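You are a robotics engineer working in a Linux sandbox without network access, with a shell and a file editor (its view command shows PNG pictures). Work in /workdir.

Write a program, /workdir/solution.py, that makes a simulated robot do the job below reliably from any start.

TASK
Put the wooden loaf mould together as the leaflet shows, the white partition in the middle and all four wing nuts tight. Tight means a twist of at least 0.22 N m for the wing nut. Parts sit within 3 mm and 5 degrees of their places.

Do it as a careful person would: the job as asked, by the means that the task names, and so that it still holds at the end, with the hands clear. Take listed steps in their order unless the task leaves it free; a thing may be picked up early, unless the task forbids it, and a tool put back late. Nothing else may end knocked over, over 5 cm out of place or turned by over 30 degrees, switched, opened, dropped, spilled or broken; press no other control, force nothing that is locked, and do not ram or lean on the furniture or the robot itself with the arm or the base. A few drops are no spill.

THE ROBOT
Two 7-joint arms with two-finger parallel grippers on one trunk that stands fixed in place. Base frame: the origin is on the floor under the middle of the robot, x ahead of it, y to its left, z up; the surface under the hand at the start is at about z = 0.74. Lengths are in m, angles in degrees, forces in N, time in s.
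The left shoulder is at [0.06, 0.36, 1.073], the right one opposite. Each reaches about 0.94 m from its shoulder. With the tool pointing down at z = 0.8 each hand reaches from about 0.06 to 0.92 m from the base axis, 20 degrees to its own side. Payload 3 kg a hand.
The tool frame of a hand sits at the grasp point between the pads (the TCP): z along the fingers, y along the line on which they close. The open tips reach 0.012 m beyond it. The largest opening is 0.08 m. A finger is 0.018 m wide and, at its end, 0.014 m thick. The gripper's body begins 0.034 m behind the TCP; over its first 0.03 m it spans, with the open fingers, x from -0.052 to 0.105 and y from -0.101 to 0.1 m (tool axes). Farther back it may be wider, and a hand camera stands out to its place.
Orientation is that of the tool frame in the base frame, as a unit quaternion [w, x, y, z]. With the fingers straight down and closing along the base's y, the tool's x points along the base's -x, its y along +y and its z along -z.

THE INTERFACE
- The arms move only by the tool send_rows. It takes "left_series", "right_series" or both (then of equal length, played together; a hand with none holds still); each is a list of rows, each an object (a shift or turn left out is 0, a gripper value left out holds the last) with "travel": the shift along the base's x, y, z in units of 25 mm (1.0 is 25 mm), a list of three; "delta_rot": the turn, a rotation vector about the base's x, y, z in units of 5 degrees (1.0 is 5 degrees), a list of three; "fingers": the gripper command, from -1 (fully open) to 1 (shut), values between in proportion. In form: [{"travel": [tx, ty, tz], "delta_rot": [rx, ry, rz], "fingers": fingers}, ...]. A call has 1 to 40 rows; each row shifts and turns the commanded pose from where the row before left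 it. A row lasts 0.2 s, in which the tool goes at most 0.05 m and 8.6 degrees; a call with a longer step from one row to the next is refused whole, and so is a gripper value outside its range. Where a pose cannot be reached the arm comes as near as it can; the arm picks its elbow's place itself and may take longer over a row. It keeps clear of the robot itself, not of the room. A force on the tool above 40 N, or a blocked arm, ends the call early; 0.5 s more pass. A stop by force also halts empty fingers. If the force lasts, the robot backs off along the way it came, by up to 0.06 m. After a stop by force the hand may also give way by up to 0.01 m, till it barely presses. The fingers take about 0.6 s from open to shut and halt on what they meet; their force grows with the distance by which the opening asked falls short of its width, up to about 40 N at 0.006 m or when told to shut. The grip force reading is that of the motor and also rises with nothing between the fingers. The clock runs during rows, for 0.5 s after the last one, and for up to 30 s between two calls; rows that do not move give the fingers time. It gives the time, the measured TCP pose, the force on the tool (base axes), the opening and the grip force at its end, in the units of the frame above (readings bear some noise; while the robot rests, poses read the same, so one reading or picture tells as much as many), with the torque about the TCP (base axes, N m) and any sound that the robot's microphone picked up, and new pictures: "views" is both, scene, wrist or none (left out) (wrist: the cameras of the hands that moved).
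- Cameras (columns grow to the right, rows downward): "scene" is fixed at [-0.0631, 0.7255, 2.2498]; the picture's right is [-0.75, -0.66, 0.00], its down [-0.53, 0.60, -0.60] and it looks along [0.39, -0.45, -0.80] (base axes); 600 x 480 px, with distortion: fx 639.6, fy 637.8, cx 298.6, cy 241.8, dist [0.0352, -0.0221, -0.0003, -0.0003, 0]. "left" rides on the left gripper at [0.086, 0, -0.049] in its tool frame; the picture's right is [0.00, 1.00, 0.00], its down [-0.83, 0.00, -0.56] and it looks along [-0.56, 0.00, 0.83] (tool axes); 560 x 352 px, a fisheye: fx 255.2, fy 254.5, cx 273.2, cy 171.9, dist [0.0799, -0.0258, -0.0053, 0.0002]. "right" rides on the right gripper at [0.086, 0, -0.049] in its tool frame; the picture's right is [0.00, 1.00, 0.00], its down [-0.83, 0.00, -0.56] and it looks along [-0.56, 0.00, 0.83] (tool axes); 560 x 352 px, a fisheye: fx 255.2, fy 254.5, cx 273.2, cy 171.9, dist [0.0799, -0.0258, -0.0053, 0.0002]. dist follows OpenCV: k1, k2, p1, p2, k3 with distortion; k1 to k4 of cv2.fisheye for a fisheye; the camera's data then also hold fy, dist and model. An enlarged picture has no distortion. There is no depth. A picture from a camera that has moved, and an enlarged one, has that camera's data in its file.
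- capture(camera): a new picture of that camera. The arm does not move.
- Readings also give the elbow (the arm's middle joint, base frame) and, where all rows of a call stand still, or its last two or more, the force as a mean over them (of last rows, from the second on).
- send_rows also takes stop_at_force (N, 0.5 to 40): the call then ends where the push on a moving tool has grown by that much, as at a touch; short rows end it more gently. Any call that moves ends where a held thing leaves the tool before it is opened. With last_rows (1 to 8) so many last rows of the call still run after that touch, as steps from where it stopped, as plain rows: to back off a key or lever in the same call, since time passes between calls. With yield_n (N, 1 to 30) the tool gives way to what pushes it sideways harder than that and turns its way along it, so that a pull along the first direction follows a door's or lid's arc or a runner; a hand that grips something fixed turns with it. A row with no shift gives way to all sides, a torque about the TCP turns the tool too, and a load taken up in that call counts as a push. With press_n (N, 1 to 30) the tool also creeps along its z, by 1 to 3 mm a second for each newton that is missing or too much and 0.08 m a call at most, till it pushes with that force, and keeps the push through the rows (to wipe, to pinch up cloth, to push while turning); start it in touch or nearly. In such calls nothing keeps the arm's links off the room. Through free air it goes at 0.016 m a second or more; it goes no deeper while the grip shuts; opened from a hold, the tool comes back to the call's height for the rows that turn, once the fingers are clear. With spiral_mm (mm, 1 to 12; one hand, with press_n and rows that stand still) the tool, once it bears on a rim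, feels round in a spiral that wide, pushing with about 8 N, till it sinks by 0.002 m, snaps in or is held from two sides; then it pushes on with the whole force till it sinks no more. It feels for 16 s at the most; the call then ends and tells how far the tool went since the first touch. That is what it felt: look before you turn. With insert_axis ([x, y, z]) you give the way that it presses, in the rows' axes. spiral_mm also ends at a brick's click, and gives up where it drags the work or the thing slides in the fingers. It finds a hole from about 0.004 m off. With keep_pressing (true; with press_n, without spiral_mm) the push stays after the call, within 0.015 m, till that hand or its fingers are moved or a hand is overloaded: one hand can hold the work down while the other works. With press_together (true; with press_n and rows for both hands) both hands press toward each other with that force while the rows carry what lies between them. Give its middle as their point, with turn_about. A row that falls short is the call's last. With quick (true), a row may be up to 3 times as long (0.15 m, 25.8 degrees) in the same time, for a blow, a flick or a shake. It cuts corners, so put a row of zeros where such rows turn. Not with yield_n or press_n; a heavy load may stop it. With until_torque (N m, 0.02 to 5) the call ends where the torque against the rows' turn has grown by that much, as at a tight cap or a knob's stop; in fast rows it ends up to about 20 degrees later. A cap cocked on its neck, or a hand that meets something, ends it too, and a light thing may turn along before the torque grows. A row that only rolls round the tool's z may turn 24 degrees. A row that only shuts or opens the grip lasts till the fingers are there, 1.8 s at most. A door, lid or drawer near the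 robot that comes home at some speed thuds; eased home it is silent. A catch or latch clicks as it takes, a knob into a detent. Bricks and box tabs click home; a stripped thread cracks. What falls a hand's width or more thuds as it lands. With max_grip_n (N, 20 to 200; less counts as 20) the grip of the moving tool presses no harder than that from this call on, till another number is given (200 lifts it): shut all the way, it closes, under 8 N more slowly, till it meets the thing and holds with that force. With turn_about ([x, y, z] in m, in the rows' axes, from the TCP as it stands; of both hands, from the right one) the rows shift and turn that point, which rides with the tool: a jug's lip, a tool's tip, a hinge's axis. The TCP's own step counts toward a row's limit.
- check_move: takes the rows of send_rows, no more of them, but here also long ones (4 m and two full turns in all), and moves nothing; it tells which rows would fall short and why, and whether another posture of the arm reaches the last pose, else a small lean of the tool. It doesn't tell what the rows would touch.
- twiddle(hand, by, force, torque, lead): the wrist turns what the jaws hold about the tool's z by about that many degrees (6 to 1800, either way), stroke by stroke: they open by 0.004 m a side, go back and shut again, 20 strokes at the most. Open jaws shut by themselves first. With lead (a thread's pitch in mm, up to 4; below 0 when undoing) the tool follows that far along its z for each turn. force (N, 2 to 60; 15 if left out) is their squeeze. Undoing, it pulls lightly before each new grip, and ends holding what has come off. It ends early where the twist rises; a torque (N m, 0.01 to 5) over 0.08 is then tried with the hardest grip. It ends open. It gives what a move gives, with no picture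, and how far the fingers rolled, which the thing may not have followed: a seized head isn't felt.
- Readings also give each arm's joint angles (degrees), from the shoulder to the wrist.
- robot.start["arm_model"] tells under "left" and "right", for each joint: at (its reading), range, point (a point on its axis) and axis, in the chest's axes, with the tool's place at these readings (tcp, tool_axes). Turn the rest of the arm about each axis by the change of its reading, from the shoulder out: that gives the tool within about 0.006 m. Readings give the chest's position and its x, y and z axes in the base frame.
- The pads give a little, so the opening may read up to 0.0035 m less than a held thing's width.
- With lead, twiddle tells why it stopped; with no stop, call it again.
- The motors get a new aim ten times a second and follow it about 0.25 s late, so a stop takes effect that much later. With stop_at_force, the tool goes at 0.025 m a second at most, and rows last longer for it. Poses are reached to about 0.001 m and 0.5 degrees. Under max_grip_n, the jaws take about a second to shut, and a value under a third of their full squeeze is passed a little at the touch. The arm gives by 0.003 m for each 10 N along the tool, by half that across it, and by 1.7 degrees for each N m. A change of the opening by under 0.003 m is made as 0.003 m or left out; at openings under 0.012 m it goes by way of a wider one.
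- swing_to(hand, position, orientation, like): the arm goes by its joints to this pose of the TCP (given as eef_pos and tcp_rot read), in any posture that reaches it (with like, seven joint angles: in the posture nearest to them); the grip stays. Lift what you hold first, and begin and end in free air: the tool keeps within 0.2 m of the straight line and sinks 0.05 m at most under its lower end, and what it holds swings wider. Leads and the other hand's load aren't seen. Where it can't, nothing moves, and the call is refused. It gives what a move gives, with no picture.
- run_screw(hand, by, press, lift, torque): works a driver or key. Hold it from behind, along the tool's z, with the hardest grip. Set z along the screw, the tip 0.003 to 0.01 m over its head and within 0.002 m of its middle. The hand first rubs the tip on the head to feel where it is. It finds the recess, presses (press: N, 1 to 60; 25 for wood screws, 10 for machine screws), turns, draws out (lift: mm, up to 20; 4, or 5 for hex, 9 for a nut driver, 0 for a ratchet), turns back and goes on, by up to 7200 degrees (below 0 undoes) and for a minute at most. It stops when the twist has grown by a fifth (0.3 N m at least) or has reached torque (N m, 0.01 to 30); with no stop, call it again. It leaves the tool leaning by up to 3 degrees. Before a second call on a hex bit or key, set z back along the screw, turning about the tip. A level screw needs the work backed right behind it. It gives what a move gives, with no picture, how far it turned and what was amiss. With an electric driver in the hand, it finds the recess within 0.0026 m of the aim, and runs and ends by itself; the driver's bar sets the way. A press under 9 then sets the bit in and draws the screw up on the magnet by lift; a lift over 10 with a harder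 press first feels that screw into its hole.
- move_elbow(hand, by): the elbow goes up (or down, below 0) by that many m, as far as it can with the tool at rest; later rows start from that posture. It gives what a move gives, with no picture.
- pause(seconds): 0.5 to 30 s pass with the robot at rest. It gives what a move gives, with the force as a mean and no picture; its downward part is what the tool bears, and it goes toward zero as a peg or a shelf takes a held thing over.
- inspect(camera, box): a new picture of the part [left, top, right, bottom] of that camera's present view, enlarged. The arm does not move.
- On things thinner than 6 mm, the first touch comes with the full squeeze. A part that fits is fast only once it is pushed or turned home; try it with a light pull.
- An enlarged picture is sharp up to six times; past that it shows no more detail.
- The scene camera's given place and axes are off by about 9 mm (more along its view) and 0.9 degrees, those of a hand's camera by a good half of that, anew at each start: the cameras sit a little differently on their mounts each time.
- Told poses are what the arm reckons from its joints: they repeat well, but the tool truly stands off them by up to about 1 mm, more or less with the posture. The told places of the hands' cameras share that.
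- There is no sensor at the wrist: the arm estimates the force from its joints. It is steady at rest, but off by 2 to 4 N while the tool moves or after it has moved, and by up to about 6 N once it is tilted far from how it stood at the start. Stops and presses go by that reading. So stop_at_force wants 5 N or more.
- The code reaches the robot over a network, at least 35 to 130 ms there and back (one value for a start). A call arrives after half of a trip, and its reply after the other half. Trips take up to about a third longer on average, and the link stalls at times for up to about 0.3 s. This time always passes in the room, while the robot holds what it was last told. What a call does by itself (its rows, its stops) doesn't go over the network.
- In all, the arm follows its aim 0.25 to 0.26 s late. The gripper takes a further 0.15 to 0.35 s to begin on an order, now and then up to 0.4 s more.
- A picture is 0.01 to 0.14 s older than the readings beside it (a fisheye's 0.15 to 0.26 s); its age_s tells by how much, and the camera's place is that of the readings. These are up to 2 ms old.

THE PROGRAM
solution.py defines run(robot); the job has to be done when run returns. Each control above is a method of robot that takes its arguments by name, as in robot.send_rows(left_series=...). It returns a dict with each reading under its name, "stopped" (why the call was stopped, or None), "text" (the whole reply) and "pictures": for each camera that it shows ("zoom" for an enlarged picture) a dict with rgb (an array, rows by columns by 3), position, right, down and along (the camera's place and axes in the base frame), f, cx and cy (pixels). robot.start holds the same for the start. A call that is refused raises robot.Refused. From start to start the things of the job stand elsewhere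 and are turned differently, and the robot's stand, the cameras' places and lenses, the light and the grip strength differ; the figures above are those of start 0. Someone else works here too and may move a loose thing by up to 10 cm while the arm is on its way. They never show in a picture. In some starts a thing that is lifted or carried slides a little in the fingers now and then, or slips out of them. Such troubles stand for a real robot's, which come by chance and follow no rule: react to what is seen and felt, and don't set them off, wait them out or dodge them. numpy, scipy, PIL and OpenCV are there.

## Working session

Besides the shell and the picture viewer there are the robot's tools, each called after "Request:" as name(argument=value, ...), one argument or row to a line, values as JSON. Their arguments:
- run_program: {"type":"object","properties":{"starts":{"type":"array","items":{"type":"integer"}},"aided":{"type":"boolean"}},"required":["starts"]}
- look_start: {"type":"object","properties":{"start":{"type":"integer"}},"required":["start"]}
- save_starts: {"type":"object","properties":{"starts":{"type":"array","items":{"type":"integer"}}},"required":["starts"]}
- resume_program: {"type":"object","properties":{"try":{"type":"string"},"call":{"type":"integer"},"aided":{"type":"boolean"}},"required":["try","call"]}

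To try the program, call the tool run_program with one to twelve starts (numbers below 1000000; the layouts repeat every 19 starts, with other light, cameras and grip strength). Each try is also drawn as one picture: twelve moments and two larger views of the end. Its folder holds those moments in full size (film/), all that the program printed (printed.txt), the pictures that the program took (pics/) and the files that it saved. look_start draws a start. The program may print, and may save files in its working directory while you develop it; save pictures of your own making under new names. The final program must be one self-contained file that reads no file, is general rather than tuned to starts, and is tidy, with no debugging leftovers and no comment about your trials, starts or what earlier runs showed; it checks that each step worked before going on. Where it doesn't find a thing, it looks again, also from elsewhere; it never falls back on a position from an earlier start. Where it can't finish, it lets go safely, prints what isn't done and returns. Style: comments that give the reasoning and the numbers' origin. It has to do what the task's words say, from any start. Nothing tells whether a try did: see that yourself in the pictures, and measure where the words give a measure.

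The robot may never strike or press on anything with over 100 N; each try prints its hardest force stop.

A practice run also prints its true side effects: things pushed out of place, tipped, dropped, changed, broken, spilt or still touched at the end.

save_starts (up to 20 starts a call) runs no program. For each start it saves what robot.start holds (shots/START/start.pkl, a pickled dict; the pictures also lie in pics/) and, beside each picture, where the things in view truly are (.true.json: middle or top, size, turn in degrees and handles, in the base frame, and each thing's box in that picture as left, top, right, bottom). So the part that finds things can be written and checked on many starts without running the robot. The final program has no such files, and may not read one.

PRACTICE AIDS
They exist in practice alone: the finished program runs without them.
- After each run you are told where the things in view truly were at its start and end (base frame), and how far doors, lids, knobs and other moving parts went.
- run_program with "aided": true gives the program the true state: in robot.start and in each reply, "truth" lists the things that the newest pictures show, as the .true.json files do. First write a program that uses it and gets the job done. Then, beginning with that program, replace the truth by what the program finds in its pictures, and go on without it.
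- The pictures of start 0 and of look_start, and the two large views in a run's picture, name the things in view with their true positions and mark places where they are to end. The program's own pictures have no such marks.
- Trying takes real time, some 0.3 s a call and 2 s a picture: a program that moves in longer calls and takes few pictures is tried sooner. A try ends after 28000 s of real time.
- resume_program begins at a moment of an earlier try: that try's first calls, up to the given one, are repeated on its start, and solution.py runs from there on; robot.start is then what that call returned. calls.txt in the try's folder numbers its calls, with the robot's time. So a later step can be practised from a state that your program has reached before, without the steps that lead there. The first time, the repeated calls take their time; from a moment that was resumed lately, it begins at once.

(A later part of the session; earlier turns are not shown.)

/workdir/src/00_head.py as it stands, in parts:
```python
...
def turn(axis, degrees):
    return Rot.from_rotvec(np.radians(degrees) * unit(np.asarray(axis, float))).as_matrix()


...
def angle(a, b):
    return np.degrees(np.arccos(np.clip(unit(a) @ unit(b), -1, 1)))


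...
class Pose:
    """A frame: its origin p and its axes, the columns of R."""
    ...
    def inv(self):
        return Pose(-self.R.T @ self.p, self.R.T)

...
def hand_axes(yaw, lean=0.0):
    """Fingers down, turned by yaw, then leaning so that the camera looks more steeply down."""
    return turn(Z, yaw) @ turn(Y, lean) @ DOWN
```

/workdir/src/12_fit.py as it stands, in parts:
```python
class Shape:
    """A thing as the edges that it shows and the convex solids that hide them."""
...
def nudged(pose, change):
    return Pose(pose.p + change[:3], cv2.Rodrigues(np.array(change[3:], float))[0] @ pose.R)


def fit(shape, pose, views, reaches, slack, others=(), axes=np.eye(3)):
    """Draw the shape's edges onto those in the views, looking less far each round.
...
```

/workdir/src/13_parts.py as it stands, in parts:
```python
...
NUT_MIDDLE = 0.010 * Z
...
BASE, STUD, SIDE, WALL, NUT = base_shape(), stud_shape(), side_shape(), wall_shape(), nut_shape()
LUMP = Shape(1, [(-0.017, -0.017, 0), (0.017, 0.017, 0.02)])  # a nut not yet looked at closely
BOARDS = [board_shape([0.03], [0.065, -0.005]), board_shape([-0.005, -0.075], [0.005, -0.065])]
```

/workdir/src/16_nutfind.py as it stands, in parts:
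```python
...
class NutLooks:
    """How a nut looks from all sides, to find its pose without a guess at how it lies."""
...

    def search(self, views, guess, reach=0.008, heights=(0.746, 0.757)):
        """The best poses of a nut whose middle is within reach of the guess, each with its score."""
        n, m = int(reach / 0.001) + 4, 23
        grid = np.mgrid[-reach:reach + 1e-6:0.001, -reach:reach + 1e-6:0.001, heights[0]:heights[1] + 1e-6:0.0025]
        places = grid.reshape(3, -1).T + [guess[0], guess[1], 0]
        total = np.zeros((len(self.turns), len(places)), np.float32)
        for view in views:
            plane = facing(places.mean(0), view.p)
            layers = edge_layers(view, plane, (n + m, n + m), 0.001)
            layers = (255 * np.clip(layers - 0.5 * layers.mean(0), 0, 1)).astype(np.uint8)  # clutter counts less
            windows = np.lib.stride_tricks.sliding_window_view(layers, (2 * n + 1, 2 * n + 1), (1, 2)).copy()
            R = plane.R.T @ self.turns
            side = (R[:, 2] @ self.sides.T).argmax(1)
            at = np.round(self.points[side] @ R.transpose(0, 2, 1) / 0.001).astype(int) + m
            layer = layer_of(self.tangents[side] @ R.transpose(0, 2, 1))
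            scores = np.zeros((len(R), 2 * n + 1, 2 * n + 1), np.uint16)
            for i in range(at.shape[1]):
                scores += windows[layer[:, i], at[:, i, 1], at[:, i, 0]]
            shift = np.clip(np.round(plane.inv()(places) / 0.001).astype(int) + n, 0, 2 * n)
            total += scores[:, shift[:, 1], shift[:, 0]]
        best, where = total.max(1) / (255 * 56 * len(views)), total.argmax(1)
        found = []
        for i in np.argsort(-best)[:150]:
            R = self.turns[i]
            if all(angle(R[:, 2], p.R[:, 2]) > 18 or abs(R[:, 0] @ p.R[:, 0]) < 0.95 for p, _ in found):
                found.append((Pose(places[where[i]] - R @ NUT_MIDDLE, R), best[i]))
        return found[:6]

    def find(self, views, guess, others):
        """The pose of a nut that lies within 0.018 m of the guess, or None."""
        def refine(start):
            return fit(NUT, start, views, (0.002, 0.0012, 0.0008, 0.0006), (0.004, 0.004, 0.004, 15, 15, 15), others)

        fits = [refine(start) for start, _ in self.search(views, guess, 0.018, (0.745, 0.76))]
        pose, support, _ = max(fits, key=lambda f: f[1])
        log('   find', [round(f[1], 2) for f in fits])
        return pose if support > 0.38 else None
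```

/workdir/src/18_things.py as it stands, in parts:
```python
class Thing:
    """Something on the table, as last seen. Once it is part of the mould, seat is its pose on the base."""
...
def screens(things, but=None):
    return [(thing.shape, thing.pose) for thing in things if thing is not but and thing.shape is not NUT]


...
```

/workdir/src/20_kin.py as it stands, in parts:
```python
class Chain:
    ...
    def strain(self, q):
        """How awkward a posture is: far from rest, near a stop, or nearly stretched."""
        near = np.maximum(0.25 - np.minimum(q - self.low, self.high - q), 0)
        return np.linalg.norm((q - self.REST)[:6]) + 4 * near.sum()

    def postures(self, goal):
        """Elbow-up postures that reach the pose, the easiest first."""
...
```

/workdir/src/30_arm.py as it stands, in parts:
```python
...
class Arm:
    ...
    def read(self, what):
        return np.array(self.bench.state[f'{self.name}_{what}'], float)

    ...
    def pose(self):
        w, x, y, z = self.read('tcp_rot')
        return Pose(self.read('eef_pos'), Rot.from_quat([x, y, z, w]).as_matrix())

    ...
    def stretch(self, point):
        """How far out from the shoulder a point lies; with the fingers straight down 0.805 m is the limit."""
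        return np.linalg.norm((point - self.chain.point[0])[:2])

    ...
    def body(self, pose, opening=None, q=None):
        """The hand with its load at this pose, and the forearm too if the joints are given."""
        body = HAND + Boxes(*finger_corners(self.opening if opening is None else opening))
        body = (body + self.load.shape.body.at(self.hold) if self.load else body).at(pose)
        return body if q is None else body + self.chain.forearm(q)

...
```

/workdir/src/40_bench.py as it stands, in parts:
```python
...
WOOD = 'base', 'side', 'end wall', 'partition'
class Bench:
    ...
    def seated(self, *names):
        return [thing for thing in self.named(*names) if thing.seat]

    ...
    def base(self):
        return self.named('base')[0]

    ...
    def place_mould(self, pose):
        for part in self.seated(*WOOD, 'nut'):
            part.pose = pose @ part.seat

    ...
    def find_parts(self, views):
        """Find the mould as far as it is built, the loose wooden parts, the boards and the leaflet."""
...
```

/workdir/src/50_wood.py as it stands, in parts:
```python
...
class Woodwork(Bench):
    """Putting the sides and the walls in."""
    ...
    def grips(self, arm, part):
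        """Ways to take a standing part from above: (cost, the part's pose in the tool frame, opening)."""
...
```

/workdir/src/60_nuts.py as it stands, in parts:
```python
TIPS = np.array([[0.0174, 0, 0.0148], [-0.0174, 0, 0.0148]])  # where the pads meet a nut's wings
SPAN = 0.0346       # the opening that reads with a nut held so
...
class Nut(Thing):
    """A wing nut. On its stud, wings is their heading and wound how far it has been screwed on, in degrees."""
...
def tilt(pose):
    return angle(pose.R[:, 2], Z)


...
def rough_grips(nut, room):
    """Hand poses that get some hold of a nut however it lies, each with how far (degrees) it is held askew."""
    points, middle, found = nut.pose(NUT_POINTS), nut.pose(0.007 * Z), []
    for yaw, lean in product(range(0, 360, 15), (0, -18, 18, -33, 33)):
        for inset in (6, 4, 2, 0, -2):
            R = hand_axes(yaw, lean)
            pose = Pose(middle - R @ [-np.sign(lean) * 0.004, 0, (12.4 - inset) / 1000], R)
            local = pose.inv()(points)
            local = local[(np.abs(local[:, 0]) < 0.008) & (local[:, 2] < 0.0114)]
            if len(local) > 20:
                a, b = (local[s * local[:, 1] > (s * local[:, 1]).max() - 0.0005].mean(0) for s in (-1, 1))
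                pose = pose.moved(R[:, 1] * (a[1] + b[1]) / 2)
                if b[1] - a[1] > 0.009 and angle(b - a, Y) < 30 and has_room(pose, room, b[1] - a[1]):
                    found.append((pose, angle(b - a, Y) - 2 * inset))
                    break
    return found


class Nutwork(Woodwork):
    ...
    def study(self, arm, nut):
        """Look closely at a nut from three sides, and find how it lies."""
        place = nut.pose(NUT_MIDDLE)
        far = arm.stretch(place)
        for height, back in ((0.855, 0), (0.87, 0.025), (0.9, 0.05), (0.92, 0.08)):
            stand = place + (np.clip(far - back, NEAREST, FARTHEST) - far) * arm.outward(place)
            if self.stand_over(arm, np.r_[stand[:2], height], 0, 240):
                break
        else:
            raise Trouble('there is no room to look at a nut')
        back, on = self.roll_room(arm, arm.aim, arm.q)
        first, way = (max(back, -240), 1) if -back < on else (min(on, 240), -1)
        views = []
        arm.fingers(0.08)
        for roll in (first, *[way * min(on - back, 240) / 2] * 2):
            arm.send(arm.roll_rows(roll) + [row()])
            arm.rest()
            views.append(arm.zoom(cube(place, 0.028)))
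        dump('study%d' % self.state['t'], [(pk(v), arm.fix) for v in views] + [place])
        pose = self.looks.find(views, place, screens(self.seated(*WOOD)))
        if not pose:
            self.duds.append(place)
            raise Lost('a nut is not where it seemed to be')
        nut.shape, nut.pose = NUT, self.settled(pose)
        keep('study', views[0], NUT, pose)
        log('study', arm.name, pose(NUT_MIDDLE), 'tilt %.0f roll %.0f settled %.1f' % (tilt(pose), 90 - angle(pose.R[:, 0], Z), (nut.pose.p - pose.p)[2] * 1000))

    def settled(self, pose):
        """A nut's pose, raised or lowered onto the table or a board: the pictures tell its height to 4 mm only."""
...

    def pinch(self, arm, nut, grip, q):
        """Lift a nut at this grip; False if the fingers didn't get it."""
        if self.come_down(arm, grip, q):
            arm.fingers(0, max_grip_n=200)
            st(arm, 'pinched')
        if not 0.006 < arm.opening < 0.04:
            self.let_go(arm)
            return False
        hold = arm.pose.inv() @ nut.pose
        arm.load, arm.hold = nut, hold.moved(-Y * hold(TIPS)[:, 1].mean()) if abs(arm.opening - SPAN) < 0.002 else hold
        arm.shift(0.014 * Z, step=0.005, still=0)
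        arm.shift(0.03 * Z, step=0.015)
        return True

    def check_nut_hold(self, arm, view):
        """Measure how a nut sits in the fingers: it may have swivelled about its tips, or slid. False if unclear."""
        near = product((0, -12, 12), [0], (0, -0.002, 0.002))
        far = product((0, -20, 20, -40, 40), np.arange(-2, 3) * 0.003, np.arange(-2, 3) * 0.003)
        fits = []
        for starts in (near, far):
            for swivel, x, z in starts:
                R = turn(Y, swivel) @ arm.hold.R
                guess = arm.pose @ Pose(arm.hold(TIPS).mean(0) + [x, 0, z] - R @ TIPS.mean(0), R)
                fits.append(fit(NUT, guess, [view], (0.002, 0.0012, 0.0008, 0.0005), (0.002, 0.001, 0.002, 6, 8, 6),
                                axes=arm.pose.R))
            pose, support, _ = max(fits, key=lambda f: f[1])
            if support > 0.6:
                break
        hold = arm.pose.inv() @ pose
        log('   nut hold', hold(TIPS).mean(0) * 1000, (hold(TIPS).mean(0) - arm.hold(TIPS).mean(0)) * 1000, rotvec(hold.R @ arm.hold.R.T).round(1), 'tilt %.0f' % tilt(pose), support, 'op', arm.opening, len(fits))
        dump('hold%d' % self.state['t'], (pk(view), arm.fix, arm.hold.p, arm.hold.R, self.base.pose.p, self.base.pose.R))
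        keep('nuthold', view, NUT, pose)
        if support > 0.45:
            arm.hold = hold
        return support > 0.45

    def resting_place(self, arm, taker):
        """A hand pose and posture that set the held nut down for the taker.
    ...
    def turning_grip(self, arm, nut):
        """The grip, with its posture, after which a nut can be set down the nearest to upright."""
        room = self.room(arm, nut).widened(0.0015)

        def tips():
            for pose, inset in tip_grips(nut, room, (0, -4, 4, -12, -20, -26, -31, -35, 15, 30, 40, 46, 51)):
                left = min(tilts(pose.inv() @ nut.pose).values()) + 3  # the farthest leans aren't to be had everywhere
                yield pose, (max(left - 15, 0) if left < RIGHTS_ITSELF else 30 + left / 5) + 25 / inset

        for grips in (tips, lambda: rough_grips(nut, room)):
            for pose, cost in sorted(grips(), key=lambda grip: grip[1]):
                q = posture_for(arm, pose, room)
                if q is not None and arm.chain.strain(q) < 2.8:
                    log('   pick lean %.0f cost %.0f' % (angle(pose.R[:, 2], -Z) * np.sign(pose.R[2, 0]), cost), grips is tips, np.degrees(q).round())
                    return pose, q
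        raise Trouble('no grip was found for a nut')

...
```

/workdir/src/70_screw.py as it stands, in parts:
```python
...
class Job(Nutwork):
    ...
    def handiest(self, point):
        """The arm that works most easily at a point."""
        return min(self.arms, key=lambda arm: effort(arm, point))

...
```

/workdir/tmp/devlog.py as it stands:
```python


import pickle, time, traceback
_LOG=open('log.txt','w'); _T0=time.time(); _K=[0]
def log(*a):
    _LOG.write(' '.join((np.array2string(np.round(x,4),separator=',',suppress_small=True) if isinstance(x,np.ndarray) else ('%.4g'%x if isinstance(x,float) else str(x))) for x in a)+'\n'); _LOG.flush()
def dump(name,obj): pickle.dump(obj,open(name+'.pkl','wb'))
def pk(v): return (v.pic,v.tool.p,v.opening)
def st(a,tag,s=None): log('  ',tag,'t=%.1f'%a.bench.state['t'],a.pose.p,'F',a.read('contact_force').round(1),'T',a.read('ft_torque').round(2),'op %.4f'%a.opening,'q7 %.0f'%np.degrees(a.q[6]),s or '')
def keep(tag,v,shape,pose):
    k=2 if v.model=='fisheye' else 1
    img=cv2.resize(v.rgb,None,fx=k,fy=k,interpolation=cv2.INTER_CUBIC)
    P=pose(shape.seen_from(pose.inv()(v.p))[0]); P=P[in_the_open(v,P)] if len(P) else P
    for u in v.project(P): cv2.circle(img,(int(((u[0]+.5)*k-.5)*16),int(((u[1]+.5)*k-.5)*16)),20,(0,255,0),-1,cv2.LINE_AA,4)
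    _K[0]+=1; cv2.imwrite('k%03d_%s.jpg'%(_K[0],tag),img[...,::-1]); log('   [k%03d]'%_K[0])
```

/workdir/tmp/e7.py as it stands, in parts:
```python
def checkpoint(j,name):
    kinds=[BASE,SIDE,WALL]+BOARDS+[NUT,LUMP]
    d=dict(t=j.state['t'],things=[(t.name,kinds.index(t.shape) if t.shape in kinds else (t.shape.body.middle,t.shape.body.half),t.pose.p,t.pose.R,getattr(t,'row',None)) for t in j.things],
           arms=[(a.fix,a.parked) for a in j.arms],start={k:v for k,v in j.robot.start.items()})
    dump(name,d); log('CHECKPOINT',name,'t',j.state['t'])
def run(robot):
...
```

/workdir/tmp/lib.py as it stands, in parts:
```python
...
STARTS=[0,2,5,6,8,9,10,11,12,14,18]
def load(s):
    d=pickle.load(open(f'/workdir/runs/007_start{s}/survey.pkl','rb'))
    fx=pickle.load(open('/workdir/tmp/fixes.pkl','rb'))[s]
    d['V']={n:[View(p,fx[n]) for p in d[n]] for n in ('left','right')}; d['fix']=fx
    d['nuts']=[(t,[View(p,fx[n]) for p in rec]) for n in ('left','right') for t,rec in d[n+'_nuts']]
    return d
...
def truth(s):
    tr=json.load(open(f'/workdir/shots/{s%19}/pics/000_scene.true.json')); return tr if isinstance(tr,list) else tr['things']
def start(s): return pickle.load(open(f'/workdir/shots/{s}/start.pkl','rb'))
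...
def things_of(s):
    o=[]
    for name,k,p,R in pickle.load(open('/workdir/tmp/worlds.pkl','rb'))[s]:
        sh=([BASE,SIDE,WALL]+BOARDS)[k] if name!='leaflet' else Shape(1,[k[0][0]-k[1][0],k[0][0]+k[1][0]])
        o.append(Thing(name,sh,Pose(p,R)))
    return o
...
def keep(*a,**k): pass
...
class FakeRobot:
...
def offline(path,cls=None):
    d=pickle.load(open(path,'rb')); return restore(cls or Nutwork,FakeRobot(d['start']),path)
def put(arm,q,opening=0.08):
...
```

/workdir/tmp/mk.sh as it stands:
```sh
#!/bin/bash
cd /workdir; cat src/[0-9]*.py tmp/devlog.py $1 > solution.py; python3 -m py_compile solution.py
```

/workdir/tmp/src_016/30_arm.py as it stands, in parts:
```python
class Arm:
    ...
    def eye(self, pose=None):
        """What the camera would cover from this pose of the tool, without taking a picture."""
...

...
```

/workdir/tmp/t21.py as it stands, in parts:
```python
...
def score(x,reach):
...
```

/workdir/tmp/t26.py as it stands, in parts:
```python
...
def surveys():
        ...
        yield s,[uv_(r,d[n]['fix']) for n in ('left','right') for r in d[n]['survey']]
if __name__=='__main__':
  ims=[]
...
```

```bash
cd /workdir && cat >> tmp/devlog.py <<'EOF'
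KINDS=[BASE,SIDE,WALL]+BOARDS+[NUT,LUMP]
def checkpoint(j,name):
    def seat(t): return None if not t.seat else (0 if t.name=='base' else 1+[s is t.seat for s in SEATS[t.name]].index(True))
    d=dict(t=j.state['t'],things=[(t.name,KINDS.index(t.shape) if t.shape in KINDS else (t.shape.body.middle,t.shape.body.half),t.pose.p,t.pose.R,seat(t),(t.wings,t.wound,t.tight) if t.name=='nut' else None) for t in j.things],
           arms=[(a.fix,a.parked) for a in j.arms],start={k:v for k,v in j.robot.start.items()},points=j.points,surveys=j.surveys,drawn=j.drawn)
    dump(name,d); log('CHECKPOINT',name,'t',j.state['t'])
EOF
cat > tmp/resume.py <<'EOF'
class Shim:
    def __init__(self,robot,start): self.__dict__['r']=robot; self.__dict__['start']=start
    def __getattr__(self,n): return getattr(self.r,n)
def restore(cls,robot,path):
    d=pickle.load(open(path,'rb')); kinds=[BASE,SIDE,WALL]+BOARDS+[NUT,LUMP]
    now=robot.start
    j=cls(Shim(robot,d['start'])); j.state=now; j.points,j.surveys,j.drawn=d['points'],d['surveys'],d['drawn']
    for a,(fix,parked) in zip(j.arms,d['arms']): a.fix,a.parked,a.aim=fix,parked,a.pose
    for name,k,p,R,seat,nut in d['things']:
        t=Nut(p) if name=='nut' else Thing(name,None,None)
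        t.shape,t.pose=kinds[k] if isinstance(k,int) else Shape(1,[k[0][0]-k[1][0],k[0][0]+k[1][0]]),Pose(p,R)
        t.seat=None if seat is None else Pose() if seat==0 else SEATS[name][seat-1]
        if nut: t.wings,t.wound,t.tight=nut
        j.things.append(t)
    return j
EOF
sed -i 's/cls or Nutwork/cls or Job/' tmp/lib.py && echo 'def dump(*a): pass' >> tmp/lib.py && echo "" > tmp/e0.py && tmp/mk.sh tmp/e0.py && cat > tmp/t40.py <<'EOF'
__name__='x'
exec(open('/workdir/tmp/t26.py').read())
LOG=log
def log(*a): pass
out={}
for s,V in surveys():
    t0=time.time(); tr=truth(s)
    j=Job(FakeRobot(start(s)))
    try:
        j.find_parts(V)
    except Lost as e: print(s,'LOST',e)
    res=[]
    for t in j.things:
        key={'base':'studded','side':'side','end wall':'end wall','partition':'partition','board':'parts board','nut':'nut'}.get(t.name)
        if not key: continue
        p=t.pose(NUT_MIDDLE) if t.name=='nut' else t.pose.p
        d=min(np.hypot(*(np.array(x['centre'][:2])-p[:2])) for x in tr if key in x['name'])
        res.append('%s %.0f(%.2f)'%(t.name[:3],d*1000,t.support))
    print(s,'%.1fs'%(time.time()-t0),' '.join(res),flush=True)
EOF
python3 tmp/t40.py
```

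```text
0 15.8s bas 1(0.55) sid 1(0.64) sid 2(0.57) end 2(0.63) par 2(0.62) end 1(0.61) boa 1(0.60) boa 1(0.60) nut 4(1.00) nut 6(1.00) nut 4(1.00) nut 4(1.00)
2 15.9s bas 1(0.55) sid 1(0.64) sid 2(0.60) par 1(0.61) end 1(0.58) end 2(0.58) boa 2(0.62) boa 3(0.57) nut 8(1.00) nut 5(1.00) nut 3(1.00) nut 5(1.00)
5 15.6s bas 1(0.54) sid 1(0.64) sid 2(0.56) end 2(0.60) end 3(0.58) par 2(0.57) boa 1(0.63) boa 2(0.55) nut 4(1.00) nut 2(1.00) nut 6(1.00) nut 10(1.00)
6 15.2s bas 2(0.56) sid 1(0.63) sid 2(0.59) end 2(0.60) end 2(0.59) par 1(0.59) boa 2(0.61) boa 1(0.59) nut 4(1.00) nut 4(1.00) nut 10(1.00) nut 4(1.00)
8 15.3s bas 0(0.62) sid 1(0.67) sid 0(0.60) end 1(0.68) par 1(0.64) end 1(0.62) boa 0(0.62) boa 1(0.60) nut 1(1.00) nut 2(1.00) nut 5(1.00) nut 6(1.00)
9 15.5s bas 2(0.54) sid 2(0.58) sid 1(0.55) end 2(0.58) end 2(0.54) par 1(0.51) boa 1(0.54) boa 2(0.52) nut 4(1.00) nut 11(1.00) nut 5(1.00) nut 6(1.00)
10 15.8s bas 1(0.60) sid 1(0.64) sid 2(0.63) end 0(0.64) par 0(0.63) end 1(0.61) boa 1(0.62) boa 1(0.58) nut 3(1.00) nut 4(1.00) nut 5(1.00) nut 4(1.00)
11 14.9s bas 1(0.59) sid 1(0.63) sid 0(0.62) end 1(0.64) end 0(0.60) par 0(0.59) boa 1(0.60) boa 1(0.58) nut 1(1.00) nut 1(1.00) nut 4(1.00) nut 4(1.00)
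12 15.8s bas 1(0.52) sid 1(0.57) sid 1(0.56) par 1(0.60) end 0(0.60) end 1(0.57) boa 0(0.56) boa 1(0.56) nut 4(1.00) nut 4(1.00) nut 7(1.00) nut 11(1.00)
14 14.8s bas 2(0.53) sid 1(0.61) sid 1(0.58) end 1(0.66) end 1(0.61) par 0(0.60) boa 2(0.61) boa 1(0.54) nut 5(1.00) nut 5(1.00) nut 5(1.00) nut 4(1.00)
18 15.1s bas 1(0.58) sid 1(0.59) sid 2(0.59) par 2(0.62) end 1(0.62) end 2(0.54) boa 2(0.60) boa 1(0.56) nut 1(1.00) nut 4(1.00) nut 4(1.00) nut 6(1.00)
17 19.1s bas 1(0.64) sid 1(0.72) sid 1(0.67) end 2(0.68) par 0(0.65) end 1(0.65) boa 0(0.69) boa 1(0.69) nut 4(1.00) nut 0(1.00) nut 2(1.00) nut 2(1.00)
16 18.1s bas 1(0.57) sid 0(0.64) sid 1(0.61) par 2(0.61) end 1(0.59) end 1(0.53) boa 0(0.67) boa 1(0.62) nut 6(1.00) nut 4(1.00) nut 6(1.00) nut 5(1.00)
7 18.0s bas 1(0.58) sid 0(0.66) sid 1(0.63) par 1(0.62) end 0(0.61) end 1(0.60) boa 1(0.68) boa 0(0.63) nut 6(1.00) nut 3(1.00) nut 3(1.00) nut 1(1.00)
3 18.2s bas 1(0.64) sid 0(0.74) sid 1(0.73) par 1(0.69) end 2(0.68) end 2(0.67) boa 0(0.71) boa 1(0.71) nut 2(1.00) nut 5(1.00) nut 4(1.00) nut 5(1.00)
```

```bash
cd /workdir && cat > tmp/t41.py <<'EOF'
exec(open('/workdir/tmp/lib.py').read())
LOG=log
def log(*a): pass
L=NutLooks(); out={}
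for s in STARTS:
    d=load(s); W=things_of(s); out[s]=[]
    for t,V in d['nuts']:
        t0=time.time(); g=np.array(t['centre'])+[0.005,-0.004,0]
        fits=[fit(NUT,st_,V,(0.002,0.0012,0.0008,0.0006),(0.004,0.004,0.004,15,15,15)) for st_,_ in L.search(V,g,0.018,(0.745,0.76))]
        fits.sort(key=lambda f:-f[1]); pose=fits[0][0]
        # per-view
        def pv(p): return np.mean([fit(NUT,p,[v],(0.001,0.0006,0.0005),(0.0015,0.0015,0.0015,2,2,2))[1] for v in V])
        LOG(s,'tilt %d/%.0f'%(t['tilt'],tilt(pose)),((pose(NUT_MIDDLE)-t['centre'])*1000).round(1),' '.join('%.2f/%.2f(%.0f)'%(f[1],pv(f[0]),tilt(f[0])) for f in fits[:4]),'%.1fs'%(time.time()-t0))
        out[s].append((pose.p,pose.R))
pickle.dump(out,open('/workdir/tmp/nutposes2.pkl','wb'))
EOF
python3 tmp/t41.py
```

```text
0 tilt 98/98 [-1.5, 0.5,-2.7] 0.46/0.46(98) 0.41/0.37(96) 0.39/0.55(96) 0.31/0.32(111) 1.5s
0 tilt 141/142 [-0.9, 0.4,-1.9] 0.44/0.48(142) 0.44/0.63(142) 0.34/0.37(145) 0.30/0.29(162) 1.3s
0 tilt 116/117 [ 0.9,-0.1,-1.8] 0.49/0.56(117) 0.49/0.59(116) 0.37/0.38(116) 0.33/0.35(128) 1.4s
0 tilt 116/115 [ 0.7, 1.2,-1.1] 0.46/0.47(115) 0.39/0.47(123) 0.36/0.35(83) 0.36/0.35(108) 1.2s
2 tilt 98/98 [ 0.2,-0.2,-1. ] 0.58/0.71(98) 0.53/0.55(98) 0.48/0.46(89) 0.47/0.48(108) 1.4s
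2 tilt 98/96 [ 0.7,-0.2,-0.8] 0.54/0.61(96) 0.51/0.63(98) 0.42/0.46(103) 0.38/0.42(95) 1.2s
2 tilt 98/89 [0.9,0.7,1.5] 0.46/0.45(89) 0.46/0.44(90) 0.40/0.36(105) 0.34/0.34(76) 1.4s
2 tilt 134/135 [ 1.6, 0.6,-0.1] 0.47/0.45(135) 0.31/0.28(147) 0.31/0.34(134) 0.30/0.31(141) 1.2s
5 tilt 98/98 [-1. , 2.5,-0.4] 0.45/0.45(98) 0.44/0.42(99) 0.39/0.37(94) 0.37/0.38(79) 1.4s
5 tilt 95/98 [-1.6, 2.1, 1. ] 0.52/0.51(98) 0.45/0.50(101) 0.42/0.41(92) 0.37/0.37(81) 1.3s
5 tilt 127/129 [-0.1, 1.1,-0.2] 0.48/0.66(129) 0.40/0.42(122) 0.39/0.40(117) 0.36/0.33(91) 1.3s
5 tilt 116/118 [ 0.4, 1.6,-1.1] 0.50/0.57(118) 0.43/0.44(116) 0.37/0.38(111) 0.34/0.37(92) 1.1s
6 tilt 131/132 [-0.6, 2.4,-1.4] 0.46/0.48(132) 0.37/0.37(137) 0.36/0.34(124) 0.34/0.33(119) 1.4s
6 tilt 107/109 [-0.2, 2.3,-0.3] 0.47/0.59(109) 0.43/0.44(108) 0.38/0.40(106) 0.38/0.37(120) 1.1s
6 tilt 98/89 [ 1.6, 1.1,-0.2] 0.41/0.44(89) 0.39/0.37(83) 0.35/0.37(105) 0.34/0.35(97) 1.4s
6 tilt 124/123 [ 1.7, 1.9,-0.2] 0.48/0.61(123) 0.39/0.40(119) 0.29/0.28(112) 0.26/0.30(121) 1.3s
8 tilt 98/97 [-0.7, 0.1, 0.5] 0.50/0.60(97) 0.47/0.48(90) 0.46/0.54(101) 0.46/0.43(90) 1.3s
8 tilt 95/96 [-0.6,-0.2, 0.9] 0.55/0.60(96) 0.50/0.52(96) 0.42/0.41(102) 0.33/0.35(79) 1.1s
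8 tilt 98/99 [0.7,0.2,0.5] 0.45/0.56(99) 0.42/0.42(100) 0.35/0.36(79) 0.34/0.40(99) 1.3s
8 tilt 116/116 [ 0.8,-0.1, 0.3] 0.51/0.65(116) 0.42/0.53(116) 0.41/0.48(107) 0.40/0.38(113) 1.1s
9 tilt 125/124 [-0.1, 2.4,-1.2] 0.48/0.65(124) 0.42/0.40(130) 0.36/0.37(136) 0.33/0.33(110) 1.2s
9 tilt 98/101 [-0.7, 3.7, 1.7] 0.41/0.41(101) 0.38/0.38(108) 0.38/0.40(110) 0.37/0.43(90) 1.1s
9 tilt 98/93 [0.9,1.8,0.2] 0.42/0.43(93) 0.38/0.42(93) 0.38/0.38(90) 0.35/0.36(105) 1.2s
9 tilt 119/117 [ 0.6, 2.2,-1.1] 0.39/0.38(117) 0.36/0.34(92) 0.35/0.36(111) 0.32/0.34(127) 0.9s
10 tilt 98/99 [-0.6, 1.4,-1.2] 0.51/0.62(99) 0.44/0.44(89) 0.42/0.52(103) 0.40/0.41(115) 1.1s
10 tilt 98/95 [-0.4, 1.5,-2.3] 0.43/0.53(95) 0.40/0.42(104) 0.38/0.40(97) 0.35/0.45(94) 1.2s
10 tilt 98/101 [ 1.9,-0.2,-1.1] 0.49/0.57(101) 0.49/0.48(99) 0.42/0.48(99) 0.42/0.49(87) 1.2s
10 tilt 116/115 [ 0.9, 0.6,-1.8] 0.46/0.55(115) 0.41/0.66(120) 0.39/0.40(109) 0.30/0.29(93) 1.2s
11 tilt 98/97 [-1.4, 0.4,-2.4] 0.49/0.50(97) 0.44/0.47(101) 0.38/0.44(91) 0.37/0.35(90) 1.1s
11 tilt 89/91 [-0.7, 0. ,-1.3] 0.45/0.43(91) 0.43/0.52(81) 0.41/0.44(82) 0.36/0.35(61) 1.1s
11 tilt 98/102 [ 2. ,-0.6,-0.4] 0.43/0.49(102) 0.42/0.53(95) 0.38/0.36(95) 0.37/0.37(91) 1.1s
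11 tilt 116/120 [ 1.6,-0. ,-0.9] 0.40/0.59(120) 0.35/0.36(106) 0.31/0.33(120) 0.27/0.27(86) 1.1s
12 tilt 98/98 [ 0.1, 1.4,-1.9] 0.43/0.48(98) 0.42/0.46(99) 0.42/0.44(100) 0.35/0.33(87) 1.2s
12 tilt 134/133 [1.3,0.6,0. ] 0.41/0.59(133) 0.34/0.34(88) 0.32/0.30(123) 0.30/0.28(83) 0.9s
12 tilt 144/144 [ 1.2, 0.2,-0.2] 0.44/0.59(144) 0.29/0.29(146) 0.28/0.32(138) 0.28/0.27(149) 1.0s
12 tilt 98/98 [ 1.3, 0.5,-1.6] 0.48/0.50(98) 0.42/0.45(96) 0.37/0.37(93) 0.36/0.37(105) 1.3s
14 tilt 98/100 [1.7,0.8,0.3] 0.46/0.55(100) 0.38/0.42(85) 0.31/0.31(92) 0.30/0.29(81) 1.2s
14 tilt 118/115 [ 1. , 1.8,-0.1] 0.40/0.52(115) 0.33/0.32(105) 0.29/0.30(106) 0.27/0.26(112) 1.4s
14 tilt 123/126 [ 0.9,-0. ,-0.2] 0.48/0.54(126) 0.48/0.54(121) 0.44/0.47(126) 0.34/0.32(111) 0.9s
14 tilt 95/92 [ 0.9,-0.5, 1.7] 0.42/0.47(92) 0.40/0.39(100) 0.37/0.40(87) 0.34/0.32(73) 0.9s
18 tilt 134/135 [-0.6, 2.1,-0.3] 0.43/0.63(135) 0.35/0.39(127) 0.31/0.30(124) 0.30/0.31(159) 1.1s
18 tilt 98/94 [ 0.7, 3.2,-1.4] 0.44/0.48(94) 0.42/0.47(96) 0.39/0.37(85) 0.36/0.35(74) 1.2s
18 tilt 0/6 [0.7,1.5,1.4] 0.41/0.53(6) 0.40/0.36(9) 0.30/0.32(23) 0.27/0.25(20) 1.1s
18 tilt 98/104 [0.2,1.9,0.2] 0.43/0.42(104) 0.41/0.47(96) 0.40/0.49(98) 0.39/0.42(95) 1.1s
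```

```bash
cd /workdir && cat > tmp/t42.py <<'EOF'
exec(open('/workdir/tmp/lib.py').read())
LOG=log
def log(*a): pass
L=NutLooks(); out={}; E=[]
for s in STARTS:
    d=load(s); out[s]=[]
    for t,V in d['nuts']:
        t0=time.time(); g=np.array(t['centre'])+[0.005,-0.004,0]
        def refine(p,r=(0.002,0.0012,0.0008,0.0006)): return fit(NUT,p,V,r,(0.004,0.004,0.004,15,15,15))
        fits=[refine(st_) for st_,_ in L.search(V,g,0.018,(0.745,0.76))]
        best=max(fits,key=lambda f:f[1]); b0=best
        rng=np.random.default_rng(0); hist=[]
        for k in range(40):
            c=rng.normal(size=6)*np.r_[[0.0007]*3,np.radians([4]*3)]
            R=Rot.from_rotvec(c[3:]).as_matrix()@best[0].R
            f=refine(Pose(best[0](NUT_MIDDLE)+c[:3]-R@NUT_MIDDLE,R),(0.0012,0.0008,0.0006,0.0006))
            if f[1]>best[1]: best=f
            if k%10==9: hist.append('%.2f'%best[1])
        pose=best[0]
        # a dud: 45 mm away in the same pictures is not possible; use mirrored guess
        LOG(s,'tilt %d/%.0f/%.0f'%(t['tilt'],tilt(b0[0]),tilt(pose)),((pose(NUT_MIDDLE)-t['centre'])*1000).round(1),'%.2f'%b0[1],hist,'%.1fs'%(time.time()-t0))
        out[s].append((pose.p,pose.R)); E.append((abs(tilt(b0[0])-t['tilt']),abs(tilt(pose)-t['tilt'])))
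print(np.mean(E,0),np.max(E,0))
pickle.dump(out,open('/workdir/tmp/nutposes2.pkl','wb'))
EOF
python3 tmp/t42.py
```

```text
0 tilt 98/98/98 [-1.5, 0.5,-2.7] 0.46 ['0.48', '0.49', '0.49', '0.49'] 1.7s
0 tilt 141/142/142 [-0.9, 0.4,-2. ] 0.44 ['0.45', '0.45', '0.45', '0.45'] 1.7s
0 tilt 116/117/116 [ 1.2,-0.6,-1.9] 0.49 ['0.50', '0.50', '0.50', '0.50'] 1.4s
0 tilt 116/115/115 [0.1,0.7,0.4] 0.46 ['0.47', '0.47', '0.47', '0.47'] 1.2s
2 tilt 98/98/98 [ 0.2,-0.3,-1.4] 0.58 ['0.61', '0.61', '0.61', '0.61'] 1.5s
2 tilt 98/96/98 [ 0.4,-0.4,-1.2] 0.54 ['0.60', '0.60', '0.60', '0.60'] 1.5s
2 tilt 98/89/98 [0.4,0.4,2.5] 0.46 ['0.46', '0.48', '0.48', '0.48'] 1.7s
2 tilt 134/135/135 [1.6,0.6,0. ] 0.47 ['0.47', '0.47', '0.47', '0.47'] 1.5s
5 tilt 98/98/98 [-2. , 2.4,-0.9] 0.45 ['0.48', '0.48', '0.48', '0.48'] 1.7s
5 tilt 95/98/98 [-1.6, 2.1, 1. ] 0.52 ['0.52', '0.52', '0.52', '0.52'] 1.6s
5 tilt 127/129/127 [0.3,1.3,0.8] 0.48 ['0.49', '0.49', '0.54', '0.54'] 1.3s
5 tilt 116/118/117 [ 0.1, 1.8,-1.4] 0.50 ['0.50', '0.50', '0.50', '0.52'] 1.7s
6 tilt 131/132/132 [-0.5, 3. ,-2.6] 0.46 ['0.49', '0.49', '0.50', '0.50'] 1.5s
6 tilt 107/109/108 [ 1.3, 2.5,-1.5] 0.47 ['0.54', '0.55', '0.55', '0.55'] 1.6s
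6 tilt 98/89/87 [ 1.3, 1.1,-0.2] 0.41 ['0.42', '0.42', '0.42', '0.42'] 1.4s
6 tilt 124/123/123 [ 1.7, 1.9,-0.2] 0.48 ['0.48', '0.48', '0.48', '0.48'] 1.3s
8 tilt 98/97/95 [-0.7, 0.1, 0.6] 0.50 ['0.52', '0.52', '0.52', '0.52'] 1.9s
8 tilt 95/96/96 [-0.6,-0.2, 0.9] 0.55 ['0.55', '0.55', '0.55', '0.55'] 1.6s
8 tilt 98/99/98 [ 0.6, 0.5,-0. ] 0.45 ['0.50', '0.50', '0.50', '0.50'] 1.5s
8 tilt 116/116/117 [ 1.1,-0.2,-0. ] 0.51 ['0.57', '0.57', '0.57', '0.57'] 1.8s
9 tilt 125/124/125 [ 0.1, 2.4,-1.1] 0.48 ['0.50', '0.50', '0.50', '0.50'] 1.5s
9 tilt 98/101/102 [-0.2, 3.3, 0.3] 0.41 ['0.43', '0.43', '0.43', '0.44'] 1.4s
9 tilt 98/93/98 [ 0.5, 2.1,-0.1] 0.42 ['0.43', '0.44', '0.45', '0.45'] 1.6s
9 tilt 119/117/118 [ 0.6, 2.1,-0.8] 0.39 ['0.41', '0.41', '0.41', '0.41'] 1.5s
10 tilt 98/99/99 [ 0. , 1.6,-1.1] 0.51 ['0.56', '0.56', '0.56', '0.56'] 1.7s
10 tilt 98/95/97 [-0.1, 1.6,-1.3] 0.43 ['0.46', '0.46', '0.46', '0.46'] 1.5s
10 tilt 98/101/99 [ 1.6,-0.3,-0.9] 0.49 ['0.49', '0.51', '0.51', '0.51'] 1.8s
10 tilt 116/115/117 [ 1.4,-0.3,-3. ] 0.46 ['0.46', '0.46', '0.49', '0.49'] 1.5s
11 tilt 98/97/97 [-1.4, 0.5,-2.4] 0.49 ['0.50', '0.50', '0.52', '0.52'] 1.6s
11 tilt 89/91/89 [-0.3, 0.1,-0.6] 0.45 ['0.49', '0.49', '0.50', '0.50'] 1.7s
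11 tilt 98/102/98 [ 2. , 0.2,-2.2] 0.43 ['0.47', '0.47', '0.47', '0.49'] 1.5s
11 tilt 116/120/117 [ 2.2,-0.8,-2.2] 0.40 ['0.42', '0.48', '0.48', '0.48'] 1.5s
12 tilt 98/98/98 [1.2,1.1,0.1] 0.43 ['0.46', '0.54', '0.54', '0.55'] 1.5s
12 tilt 134/133/134 [1.5,0.7,0.1] 0.41 ['0.46', '0.46', '0.46', '0.46'] 1.6s
12 tilt 144/144/144 [ 1.2, 0.1,-0.3] 0.44 ['0.44', '0.44', '0.44', '0.44'] 1.9s
12 tilt 98/98/98 [ 1.1, 0.4,-0.9] 0.48 ['0.50', '0.50', '0.50', '0.50'] 1.6s
14 tilt 98/100/94 [1.9,1.1,0.9] 0.46 ['0.48', '0.48', '0.48', '0.48'] 1.5s
14 tilt 118/115/118 [ 0.6, 1.6,-1.2] 0.40 ['0.41', '0.41', '0.41', '0.42'] 1.7s
14 tilt 123/126/123 [ 0.6, 0. ,-0.3] 0.48 ['0.49', '0.49', '0.49', '0.49'] 1.6s
14 tilt 95/92/96 [ 1.6,-0.5, 1.6] 0.42 ['0.44', '0.46', '0.46', '0.46'] 1.5s
18 tilt 134/135/134 [ 0. , 2.1,-0.5] 0.43 ['0.48', '0.48', '0.48', '0.48'] 1.7s
18 tilt 98/94/98 [-0.4, 2.6, 0.3] 0.44 ['0.48', '0.50', '0.50', '0.50'] 1.6s
18 tilt 0/6/2 [0.2,1.1,2.8] 0.41 ['0.43', '0.44', '0.44', '0.44'] 1.6s
18 tilt 98/104/94 [0.3,1.6,0.7] 0.43 ['0.46', '0.46', '0.46', '0.46'] 1.8s
[2.16848323 1.16813121] [ 8.94410874 10.80394348]
```

```bash
cd /workdir && python3 - <<'EOF'
def sub(f,a,b):
    s=open(f).read(); assert s.count(a)==1,(f,a,s.count(a)); open(f,'w').write(s.replace(a,b))
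s=open('src/16_nutfind.py').read()
s=s[:s.index('\n    def find(self')]
s+='''

def fit_nut(guesses, views, slack, others=(), axes=np.eye(3)):
    """The best fit of a nut from these guesses: its pose and the share of its edges found in place.

    Its edges lie so close together that a fit may catch on the wrong ones, so the best is shaken and fitted again.
    """
    fits = [fit(NUT, guess, views, (0.002, 0.0012, 0.0008, 0.0006), slack, others, axes)[:2] for guess in guesses]
    best = max(fits, key=lambda f: f[1])
    log('   find', sorted([round(f[1], 2) for f in fits])[-4:])
    for shake in np.random.default_rng(0).normal(size=(40, 6)) * np.r_[[0.0007] * 3, np.radians([4] * 3)]:
        middle = nudged(best[0] @ Pose(NUT_MIDDLE), shake)
        best = max(best, fit(NUT, middle @ Pose(-NUT_MIDDLE), views, (0.0012, 0.0008, 0.0006, 0.0006), slack, others, axes)[:2],
                   key=lambda f: f[1])
    return best
'''
open('src/16_nutfind.py','w').write(s)
sub('src/16_nutfind.py','''    def search(self, views, guess, reach=0.008, heights=(0.746, 0.757)):
        """The best poses of a nut whose middle is within reach of the guess, each with its score."""''','''    def search(self, views, guess, reach=0.018, heights=(0.745, 0.76)):
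        """The best poses of a nut whose middle is within reach of the guess."""''')
sub('src/16_nutfind.py','''for p, _ in found):
                found.append((Pose(places[where[i]] - R @ NUT_MIDDLE, R), best[i]))''','''for p in found):
                found.append(Pose(places[where[i]] - R @ NUT_MIDDLE, R))''')
f='src/60_nuts.py'
sub(f,'''        pose = self.looks.find(views, place, screens(self.seated(*WOOD)))
        if not pose:
''','''        pose, support = fit_nut(self.looks.search(views, place), views, (0.004, 0.004, 0.004, 15, 15, 15),
                                screens(self.seated(*WOOD)))
        log('   support', support)
        keep('study', views[0], NUT, pose)
        if support < 0.35:
''')
sub(f,'''self.settled(pose)
        keep('study', views[0], NUT, pose)
''','''self.settled(pose)
''')
sub(f,'''        fits = []
        for starts in (near, far):
            for swivel, x, z in starts:
                R = turn(Y, swivel) @ arm.hold.R
                guess = arm.pose @ Pose(arm.hold(TIPS).mean(0) + [x, 0, z] - R @ TIPS.mean(0), R)
                fits.append(fit(NUT, guess, [view], (0.002, 0.0012, 0.0008, 0.0005), (0.002, 0.001, 0.002, 6, 8, 6),
                                axes=arm.pose.R))
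            pose, support, _ = max(fits, key=lambda f: f[1])
            if support > 0.6:
''','''        pivot = TIPS.mean(0)
        for starts in (near, far):
            guesses = [arm.pose @ Pose(arm.hold(pivot) + [x, 0, z], turn(Y, swivel) @ arm.hold.R) @ Pose(-pivot)
                       for swivel, x, z in starts]
            pose, support = fit_nut(guesses, [view], (0.002, 0.001, 0.002, 6, 8, 6), axes=arm.pose.R)
            if support > 0.6:
''')
sub(f,"'op', arm.opening, len(fits))","'op', arm.opening, starts is far)")
sub(f,"far = product((0, -20, 20, -40, 40), np.arange(-2, 3) * 0.003, np.arange(-2, 3) * 0.003)","far = product((0, -12, 12, -25, 25, -40, 40), np.arange(-2, 3) * 0.003, np.arange(-3, 4) * 0.002)")
sub(f,'''    def pinch(self, arm, nut, grip, q):
        """Lift a nut at this grip; False if the fingers didn't get it."""''','''    def pinch(self, arm, nut, grip, q, width=SPAN):
        """Lift a nut at this grip; False if the fingers didn't shut on the width expected."""''')
sub(f,"if not 0.006 < arm.opening < 0.04:","if abs(arm.opening - width) > (0.002 if width == SPAN else 0.4 * width):")
sub(f,"if abs(arm.opening - SPAN) < 0.002 else hold","if width == SPAN else hold")
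sub(f,'''    """Hand poses that get some hold of a nut however it lies, each with how far (degrees) it is held askew."""''','''    """Hand poses that get some hold of a nut however it lies, each with a cost and the width held."""''')
sub(f,"found.append((pose, angle(b - a, Y) - 2 * inset))","found.append((pose, angle(b - a, Y) - 2 * inset, b[1] - a[1]))")
sub(f,"if b[1] - a[1] > 0.009 and","if 0.009 < b[1] - a[1] < 0.03 and")
sub(f,"+ 25 / inset\n","+ 25 / inset, SPAN\n")
sub(f,"for pose, cost in sorted(grips()","for pose, cost, width in sorted(grips()")
sub(f,"                    return pose, q\n","                    return pose, q, width\n")
sub(f,'''"""The grip, with its posture, after''','''"""The grip, with its posture and width, after''')
EOF
cat > tmp/t43.py <<'EOF'
exec(open('/workdir/tmp/lib.py').read())
LOG=log
M=[]
def log(*a): M.append(a)
P=pickle.load(open('/workdir/tmp/nutposes2.pkl','rb'))
def assembled(s):
    j=Job.__new__(Job); Woodwork.__init__(j,FakeRobot(start(s))); j.duds=[]
    W=things_of(s); j.things=[t for t in W if t.name in('board','leaflet','base')]; j.base.seat=Pose()
    for n in ('side','end wall','partition'):
        for seat in SEATS[n]:
            t=Thing(n,SIDE if n=='side' else WALL,None); t.seat=seat; j.things.append(t)
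    j.place_mould(j.base.pose)
    for a in j.arms: put(a,a.chain.postures(Pose([0.33,0.52*a.sign,1.08],hand_axes(25*a.sign)))[0])
    return j
if __name__=='__main__':
  for s in STARTS:
    j=assembled(s); nuts=[]
    for p,R in P[s]:
        n=Nut(p); n.shape,n.pose=NUT,j.settled(Pose(p,R)); n.d=(n.pose.p-p)[2]*1000; nuts.append(n)
    j.things+=nuts
    for n in nuts:
        a=j.handiest(n.pose.p); t0=time.time(); M.clear()
        msg='%d tilt %.0f settle %.1f far %.2f'%(s,tilt(n.pose),n.d,a.stretch(n.pose.p))
        try:
            pose,q,w=j.turning_grip(a,n); t1=time.time()
            was=a.q; put(a,q,w); a.load,a.hold=n,pose.inv()@n.pose
            try:
                p2,q2=j.resting_place(a,a)
                LOG(msg,M[0][0],M[0][1],'w %.0f'%(w*1000),'-> tilt %.0f dist %.2f strain %.1f'%(tilt(p2@a.hold),np.linalg.norm(p2.p-pose.p),a.chain.strain(q2)),'%.1f %.1fs'%(t1-t0,time.time()-t1))
            finally: a.load=None; put(a,was)
        except Trouble as e: LOG(msg,'TROUBLE',e,M[:1],'%.1fs'%(time.time()-t0))
EOF
python3 tmp/t43.py
```

```text
0 tilt 98 settle 2.8 far 0.70    pick lean -26 cost 12 True w 35 -> tilt 15 dist 0.27 strain 1.5 0.2 0.9s
0 tilt 142 settle 1.2 far 0.60    pick lean -18 cost -5 False w 17 -> tilt 95 dist 0.26 strain 1.5 0.2 0.6s
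0 tilt 116 settle 1.8 far 0.45    pick lean -31 cost 19 True w 35 -> tilt 28 dist 0.07 strain 1.5 0.1 0.5s
0 tilt 115 settle -0.4 far 0.69    pick lean -12 cost 46 True w 35 -> tilt 88 dist 0.05 strain 1.0 0.1 0.1s
2 tilt 98 settle 1.5 far 0.38    pick lean -26 cost 9 True w 35 -> tilt 15 dist 0.13 strain 1.2 0.1 0.5s
2 tilt 98 settle 1.3 far 0.56    pick lean -26 cost 7 True w 35 -> tilt 15 dist 0.24 strain 1.2 0.1 0.6s
2 tilt 98 settle -1.6 far 0.61    pick lean 33 cost 2 False w 23 -> tilt 89 dist 0.06 strain 0.8 0.3 0.1s
2 tilt 135 settle 0.1 far 0.47    pick lean -27 cost 57 True w 35 -> tilt 104 dist 0.03 strain 0.9 0.2 2.0s
5 tilt 98 settle 1.0 far 0.48    pick lean -26 cost 7 True w 35 -> tilt 15 dist 0.13 strain 1.6 0.1 0.5s
5 tilt 98 settle 0.3 far 0.69    pick lean -27 cost 12 True w 35 -> tilt 15 dist 0.29 strain 1.6 0.2 0.6s
5 tilt 127 settle -0.8 far 0.51    pick lean 0 cost 1 False w 26 -> tilt 94 dist 0.08 strain 2.5 0.2 0.6s
5 tilt 117 settle 1.3 far 0.56    pick lean 40 cost 55 True w 35 -> tilt 89 dist 0.02 strain 0.8 0.2 0.2s
6 tilt 132 settle 2.3 far 0.45    pick lean 0 cost -1 False w 17 -> tilt 95 dist 0.06 strain 1.9 0.3 0.2s
6 tilt 108 settle 1.9 far 0.43    pick lean 18 cost -1 False w 29 -> tilt 88 dist 0.04 strain 1.3 0.4 0.2s
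6 tilt 87 settle 0.6 far 0.45    pick lean 18 cost -2 False w 29 -> tilt 87 dist 0.03 strain 0.6 0.3 0.2s
6 tilt 123 settle 0.4 far 0.65    pick lean -33 cost -5 False w 30 -> tilt 88 dist 0.08 strain 1.0 0.3 0.1s
8 tilt 95 settle -0.0 far 0.69    pick lean -12 cost 14 True w 35 -> tilt 26 dist 0.09 strain 2.5 0.1 0.7s
8 tilt 96 settle 0.0 far 0.39    pick lean 33 cost -0 False w 25 -> tilt 89 dist 0.04 strain 0.7 0.4 0.3s
8 tilt 98 settle 0.1 far 0.58    pick lean 46 cost 10 True w 35 -> tilt 16 dist 0.02 strain 1.1 0.2 0.3s
8 tilt 117 settle -0.1 far 0.38    pick lean -31 cost 18 True w 35 -> tilt 89 dist 0.01 strain 1.0 0.1 0.9s
9 tilt 125 settle 0.8 far 0.61    pick lean -26 cost 47 True w 35 -> tilt 87 dist 0.05 strain 1.3 0.1 0.3s
9 tilt 102 settle -0.2 far 0.40    pick lean -12 cost 24 True w 35 -> tilt 87 dist 0.01 strain 1.3 0.2 0.7s
9 tilt 98 settle 0.2 far 0.32    pick lean -20 cost 11 True w 35 -> tilt 24 dist 0.09 strain 1.1 0.2 0.9s
9 tilt 118 settle 0.7 far 0.41    pick lean -31 cost 22 True w 35 -> tilt 87 dist 0.02 strain 0.9 0.1 0.8s
10 tilt 99 settle 1.2 far 0.65    pick lean 51 cost 6 True w 35 -> tilt 15 dist 0.01 strain 1.2 0.1 0.6s
10 tilt 97 settle 1.5 far 0.64    pick lean -26 cost 6 True w 35 -> tilt 17 dist 0.01 strain 1.5 0.1 0.7s
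10 tilt 99 settle 1.0 far 0.45    pick lean 46 cost 11 True w 35 -> tilt 17 dist 0.21 strain 1.1 0.1 0.6s
10 tilt 117 settle 2.8 far 0.47    pick lean -31 cost 18 True w 35 -> tilt 29 dist 0.10 strain 1.2 0.1 0.7s
11 tilt 97 settle 2.7 far 0.53    pick lean -20 cost 9 True w 35 -> tilt 23 dist 0.07 strain 2.1 0.1 0.8s
11 tilt 89 settle 0.6 far 0.33    pick lean -20 cost 12 True w 35 -> tilt 15 dist 0.09 strain 1.2 0.1 0.5s
11 tilt 98 settle 2.3 far 0.75    pick lean -26 cost 7 True w 35 -> tilt 18 dist 0.13 strain 2.1 0.1 0.5s
11 tilt 117 settle 2.1 far 0.63    pick lean -31 cost 17 True w 35 -> tilt 89 dist 0.01 strain 0.9 0.1 1.1s
12 tilt 98 settle 0.0 far 0.67    pick lean 40 cost 17 True w 35 -> tilt 22 dist 0.04 strain 1.9 0.2 0.3s
12 tilt 134 settle 0.1 far 0.41    pick lean 0 cost -8 False w 17 -> tilt 110 dist 0.05 strain 1.4 0.3 0.2s
12 tilt 144 settle -0.4 far 0.55    pick lean 18 cost -3 False w 17 -> tilt 121 dist 0.12 strain 2.1 0.2 0.8s
12 tilt 98 settle 1.0 far 0.50    pick lean -20 cost 13 True w 35 -> tilt 24 dist 0.05 strain 1.2 0.2 0.7s
14 tilt 94 settle -0.2 far 0.64    pick lean -20 cost 4 True w 35 -> tilt 20 dist 0.03 strain 1.8 0.1 0.7s
14 tilt 118 settle 1.1 far 0.51    pick lean -31 cost 22 True w 35 -> tilt 87 dist 0.02 strain 0.8 0.1 0.6s
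14 tilt 123 settle -1.1 far 0.33    pick lean 0 cost -1 False w 17 -> tilt 87 dist 0.03 strain 1.2 0.3 0.2s
14 tilt 96 settle -0.9 far 0.35    pick lean 33 cost -3 False w 26 -> tilt 87 dist 0.05 strain 0.5 0.3 0.2s
18 tilt 134 settle 0.6 far 0.73    pick lean -31 cost 62 True w 35 -> tilt 89 dist 0.10 strain 1.4 0.2 0.3s
18 tilt 98 settle -0.3 far 0.34    pick lean -26 cost 9 True w 35 -> tilt 18 dist 0.04 strain 1.1 0.2 0.8s
18 tilt 2 settle -2.6 far 0.64    pick lean 0 cost 3 True w 35 -> tilt 2 dist 0.04 strain 1.2 0.1 0.2s
18 tilt 94 settle 0.0 far 0.68    pick lean -20 cost 7 True w 35 -> tilt 20 dist 0.10 strain 2.4 0.1 0.8s
```

```bash
cd /workdir && tmp/mk.sh tmp/e0.py && python3 -m pyflakes solution.py 2>&1 | head
```

```text
python3.13: No module named pyflakes
```

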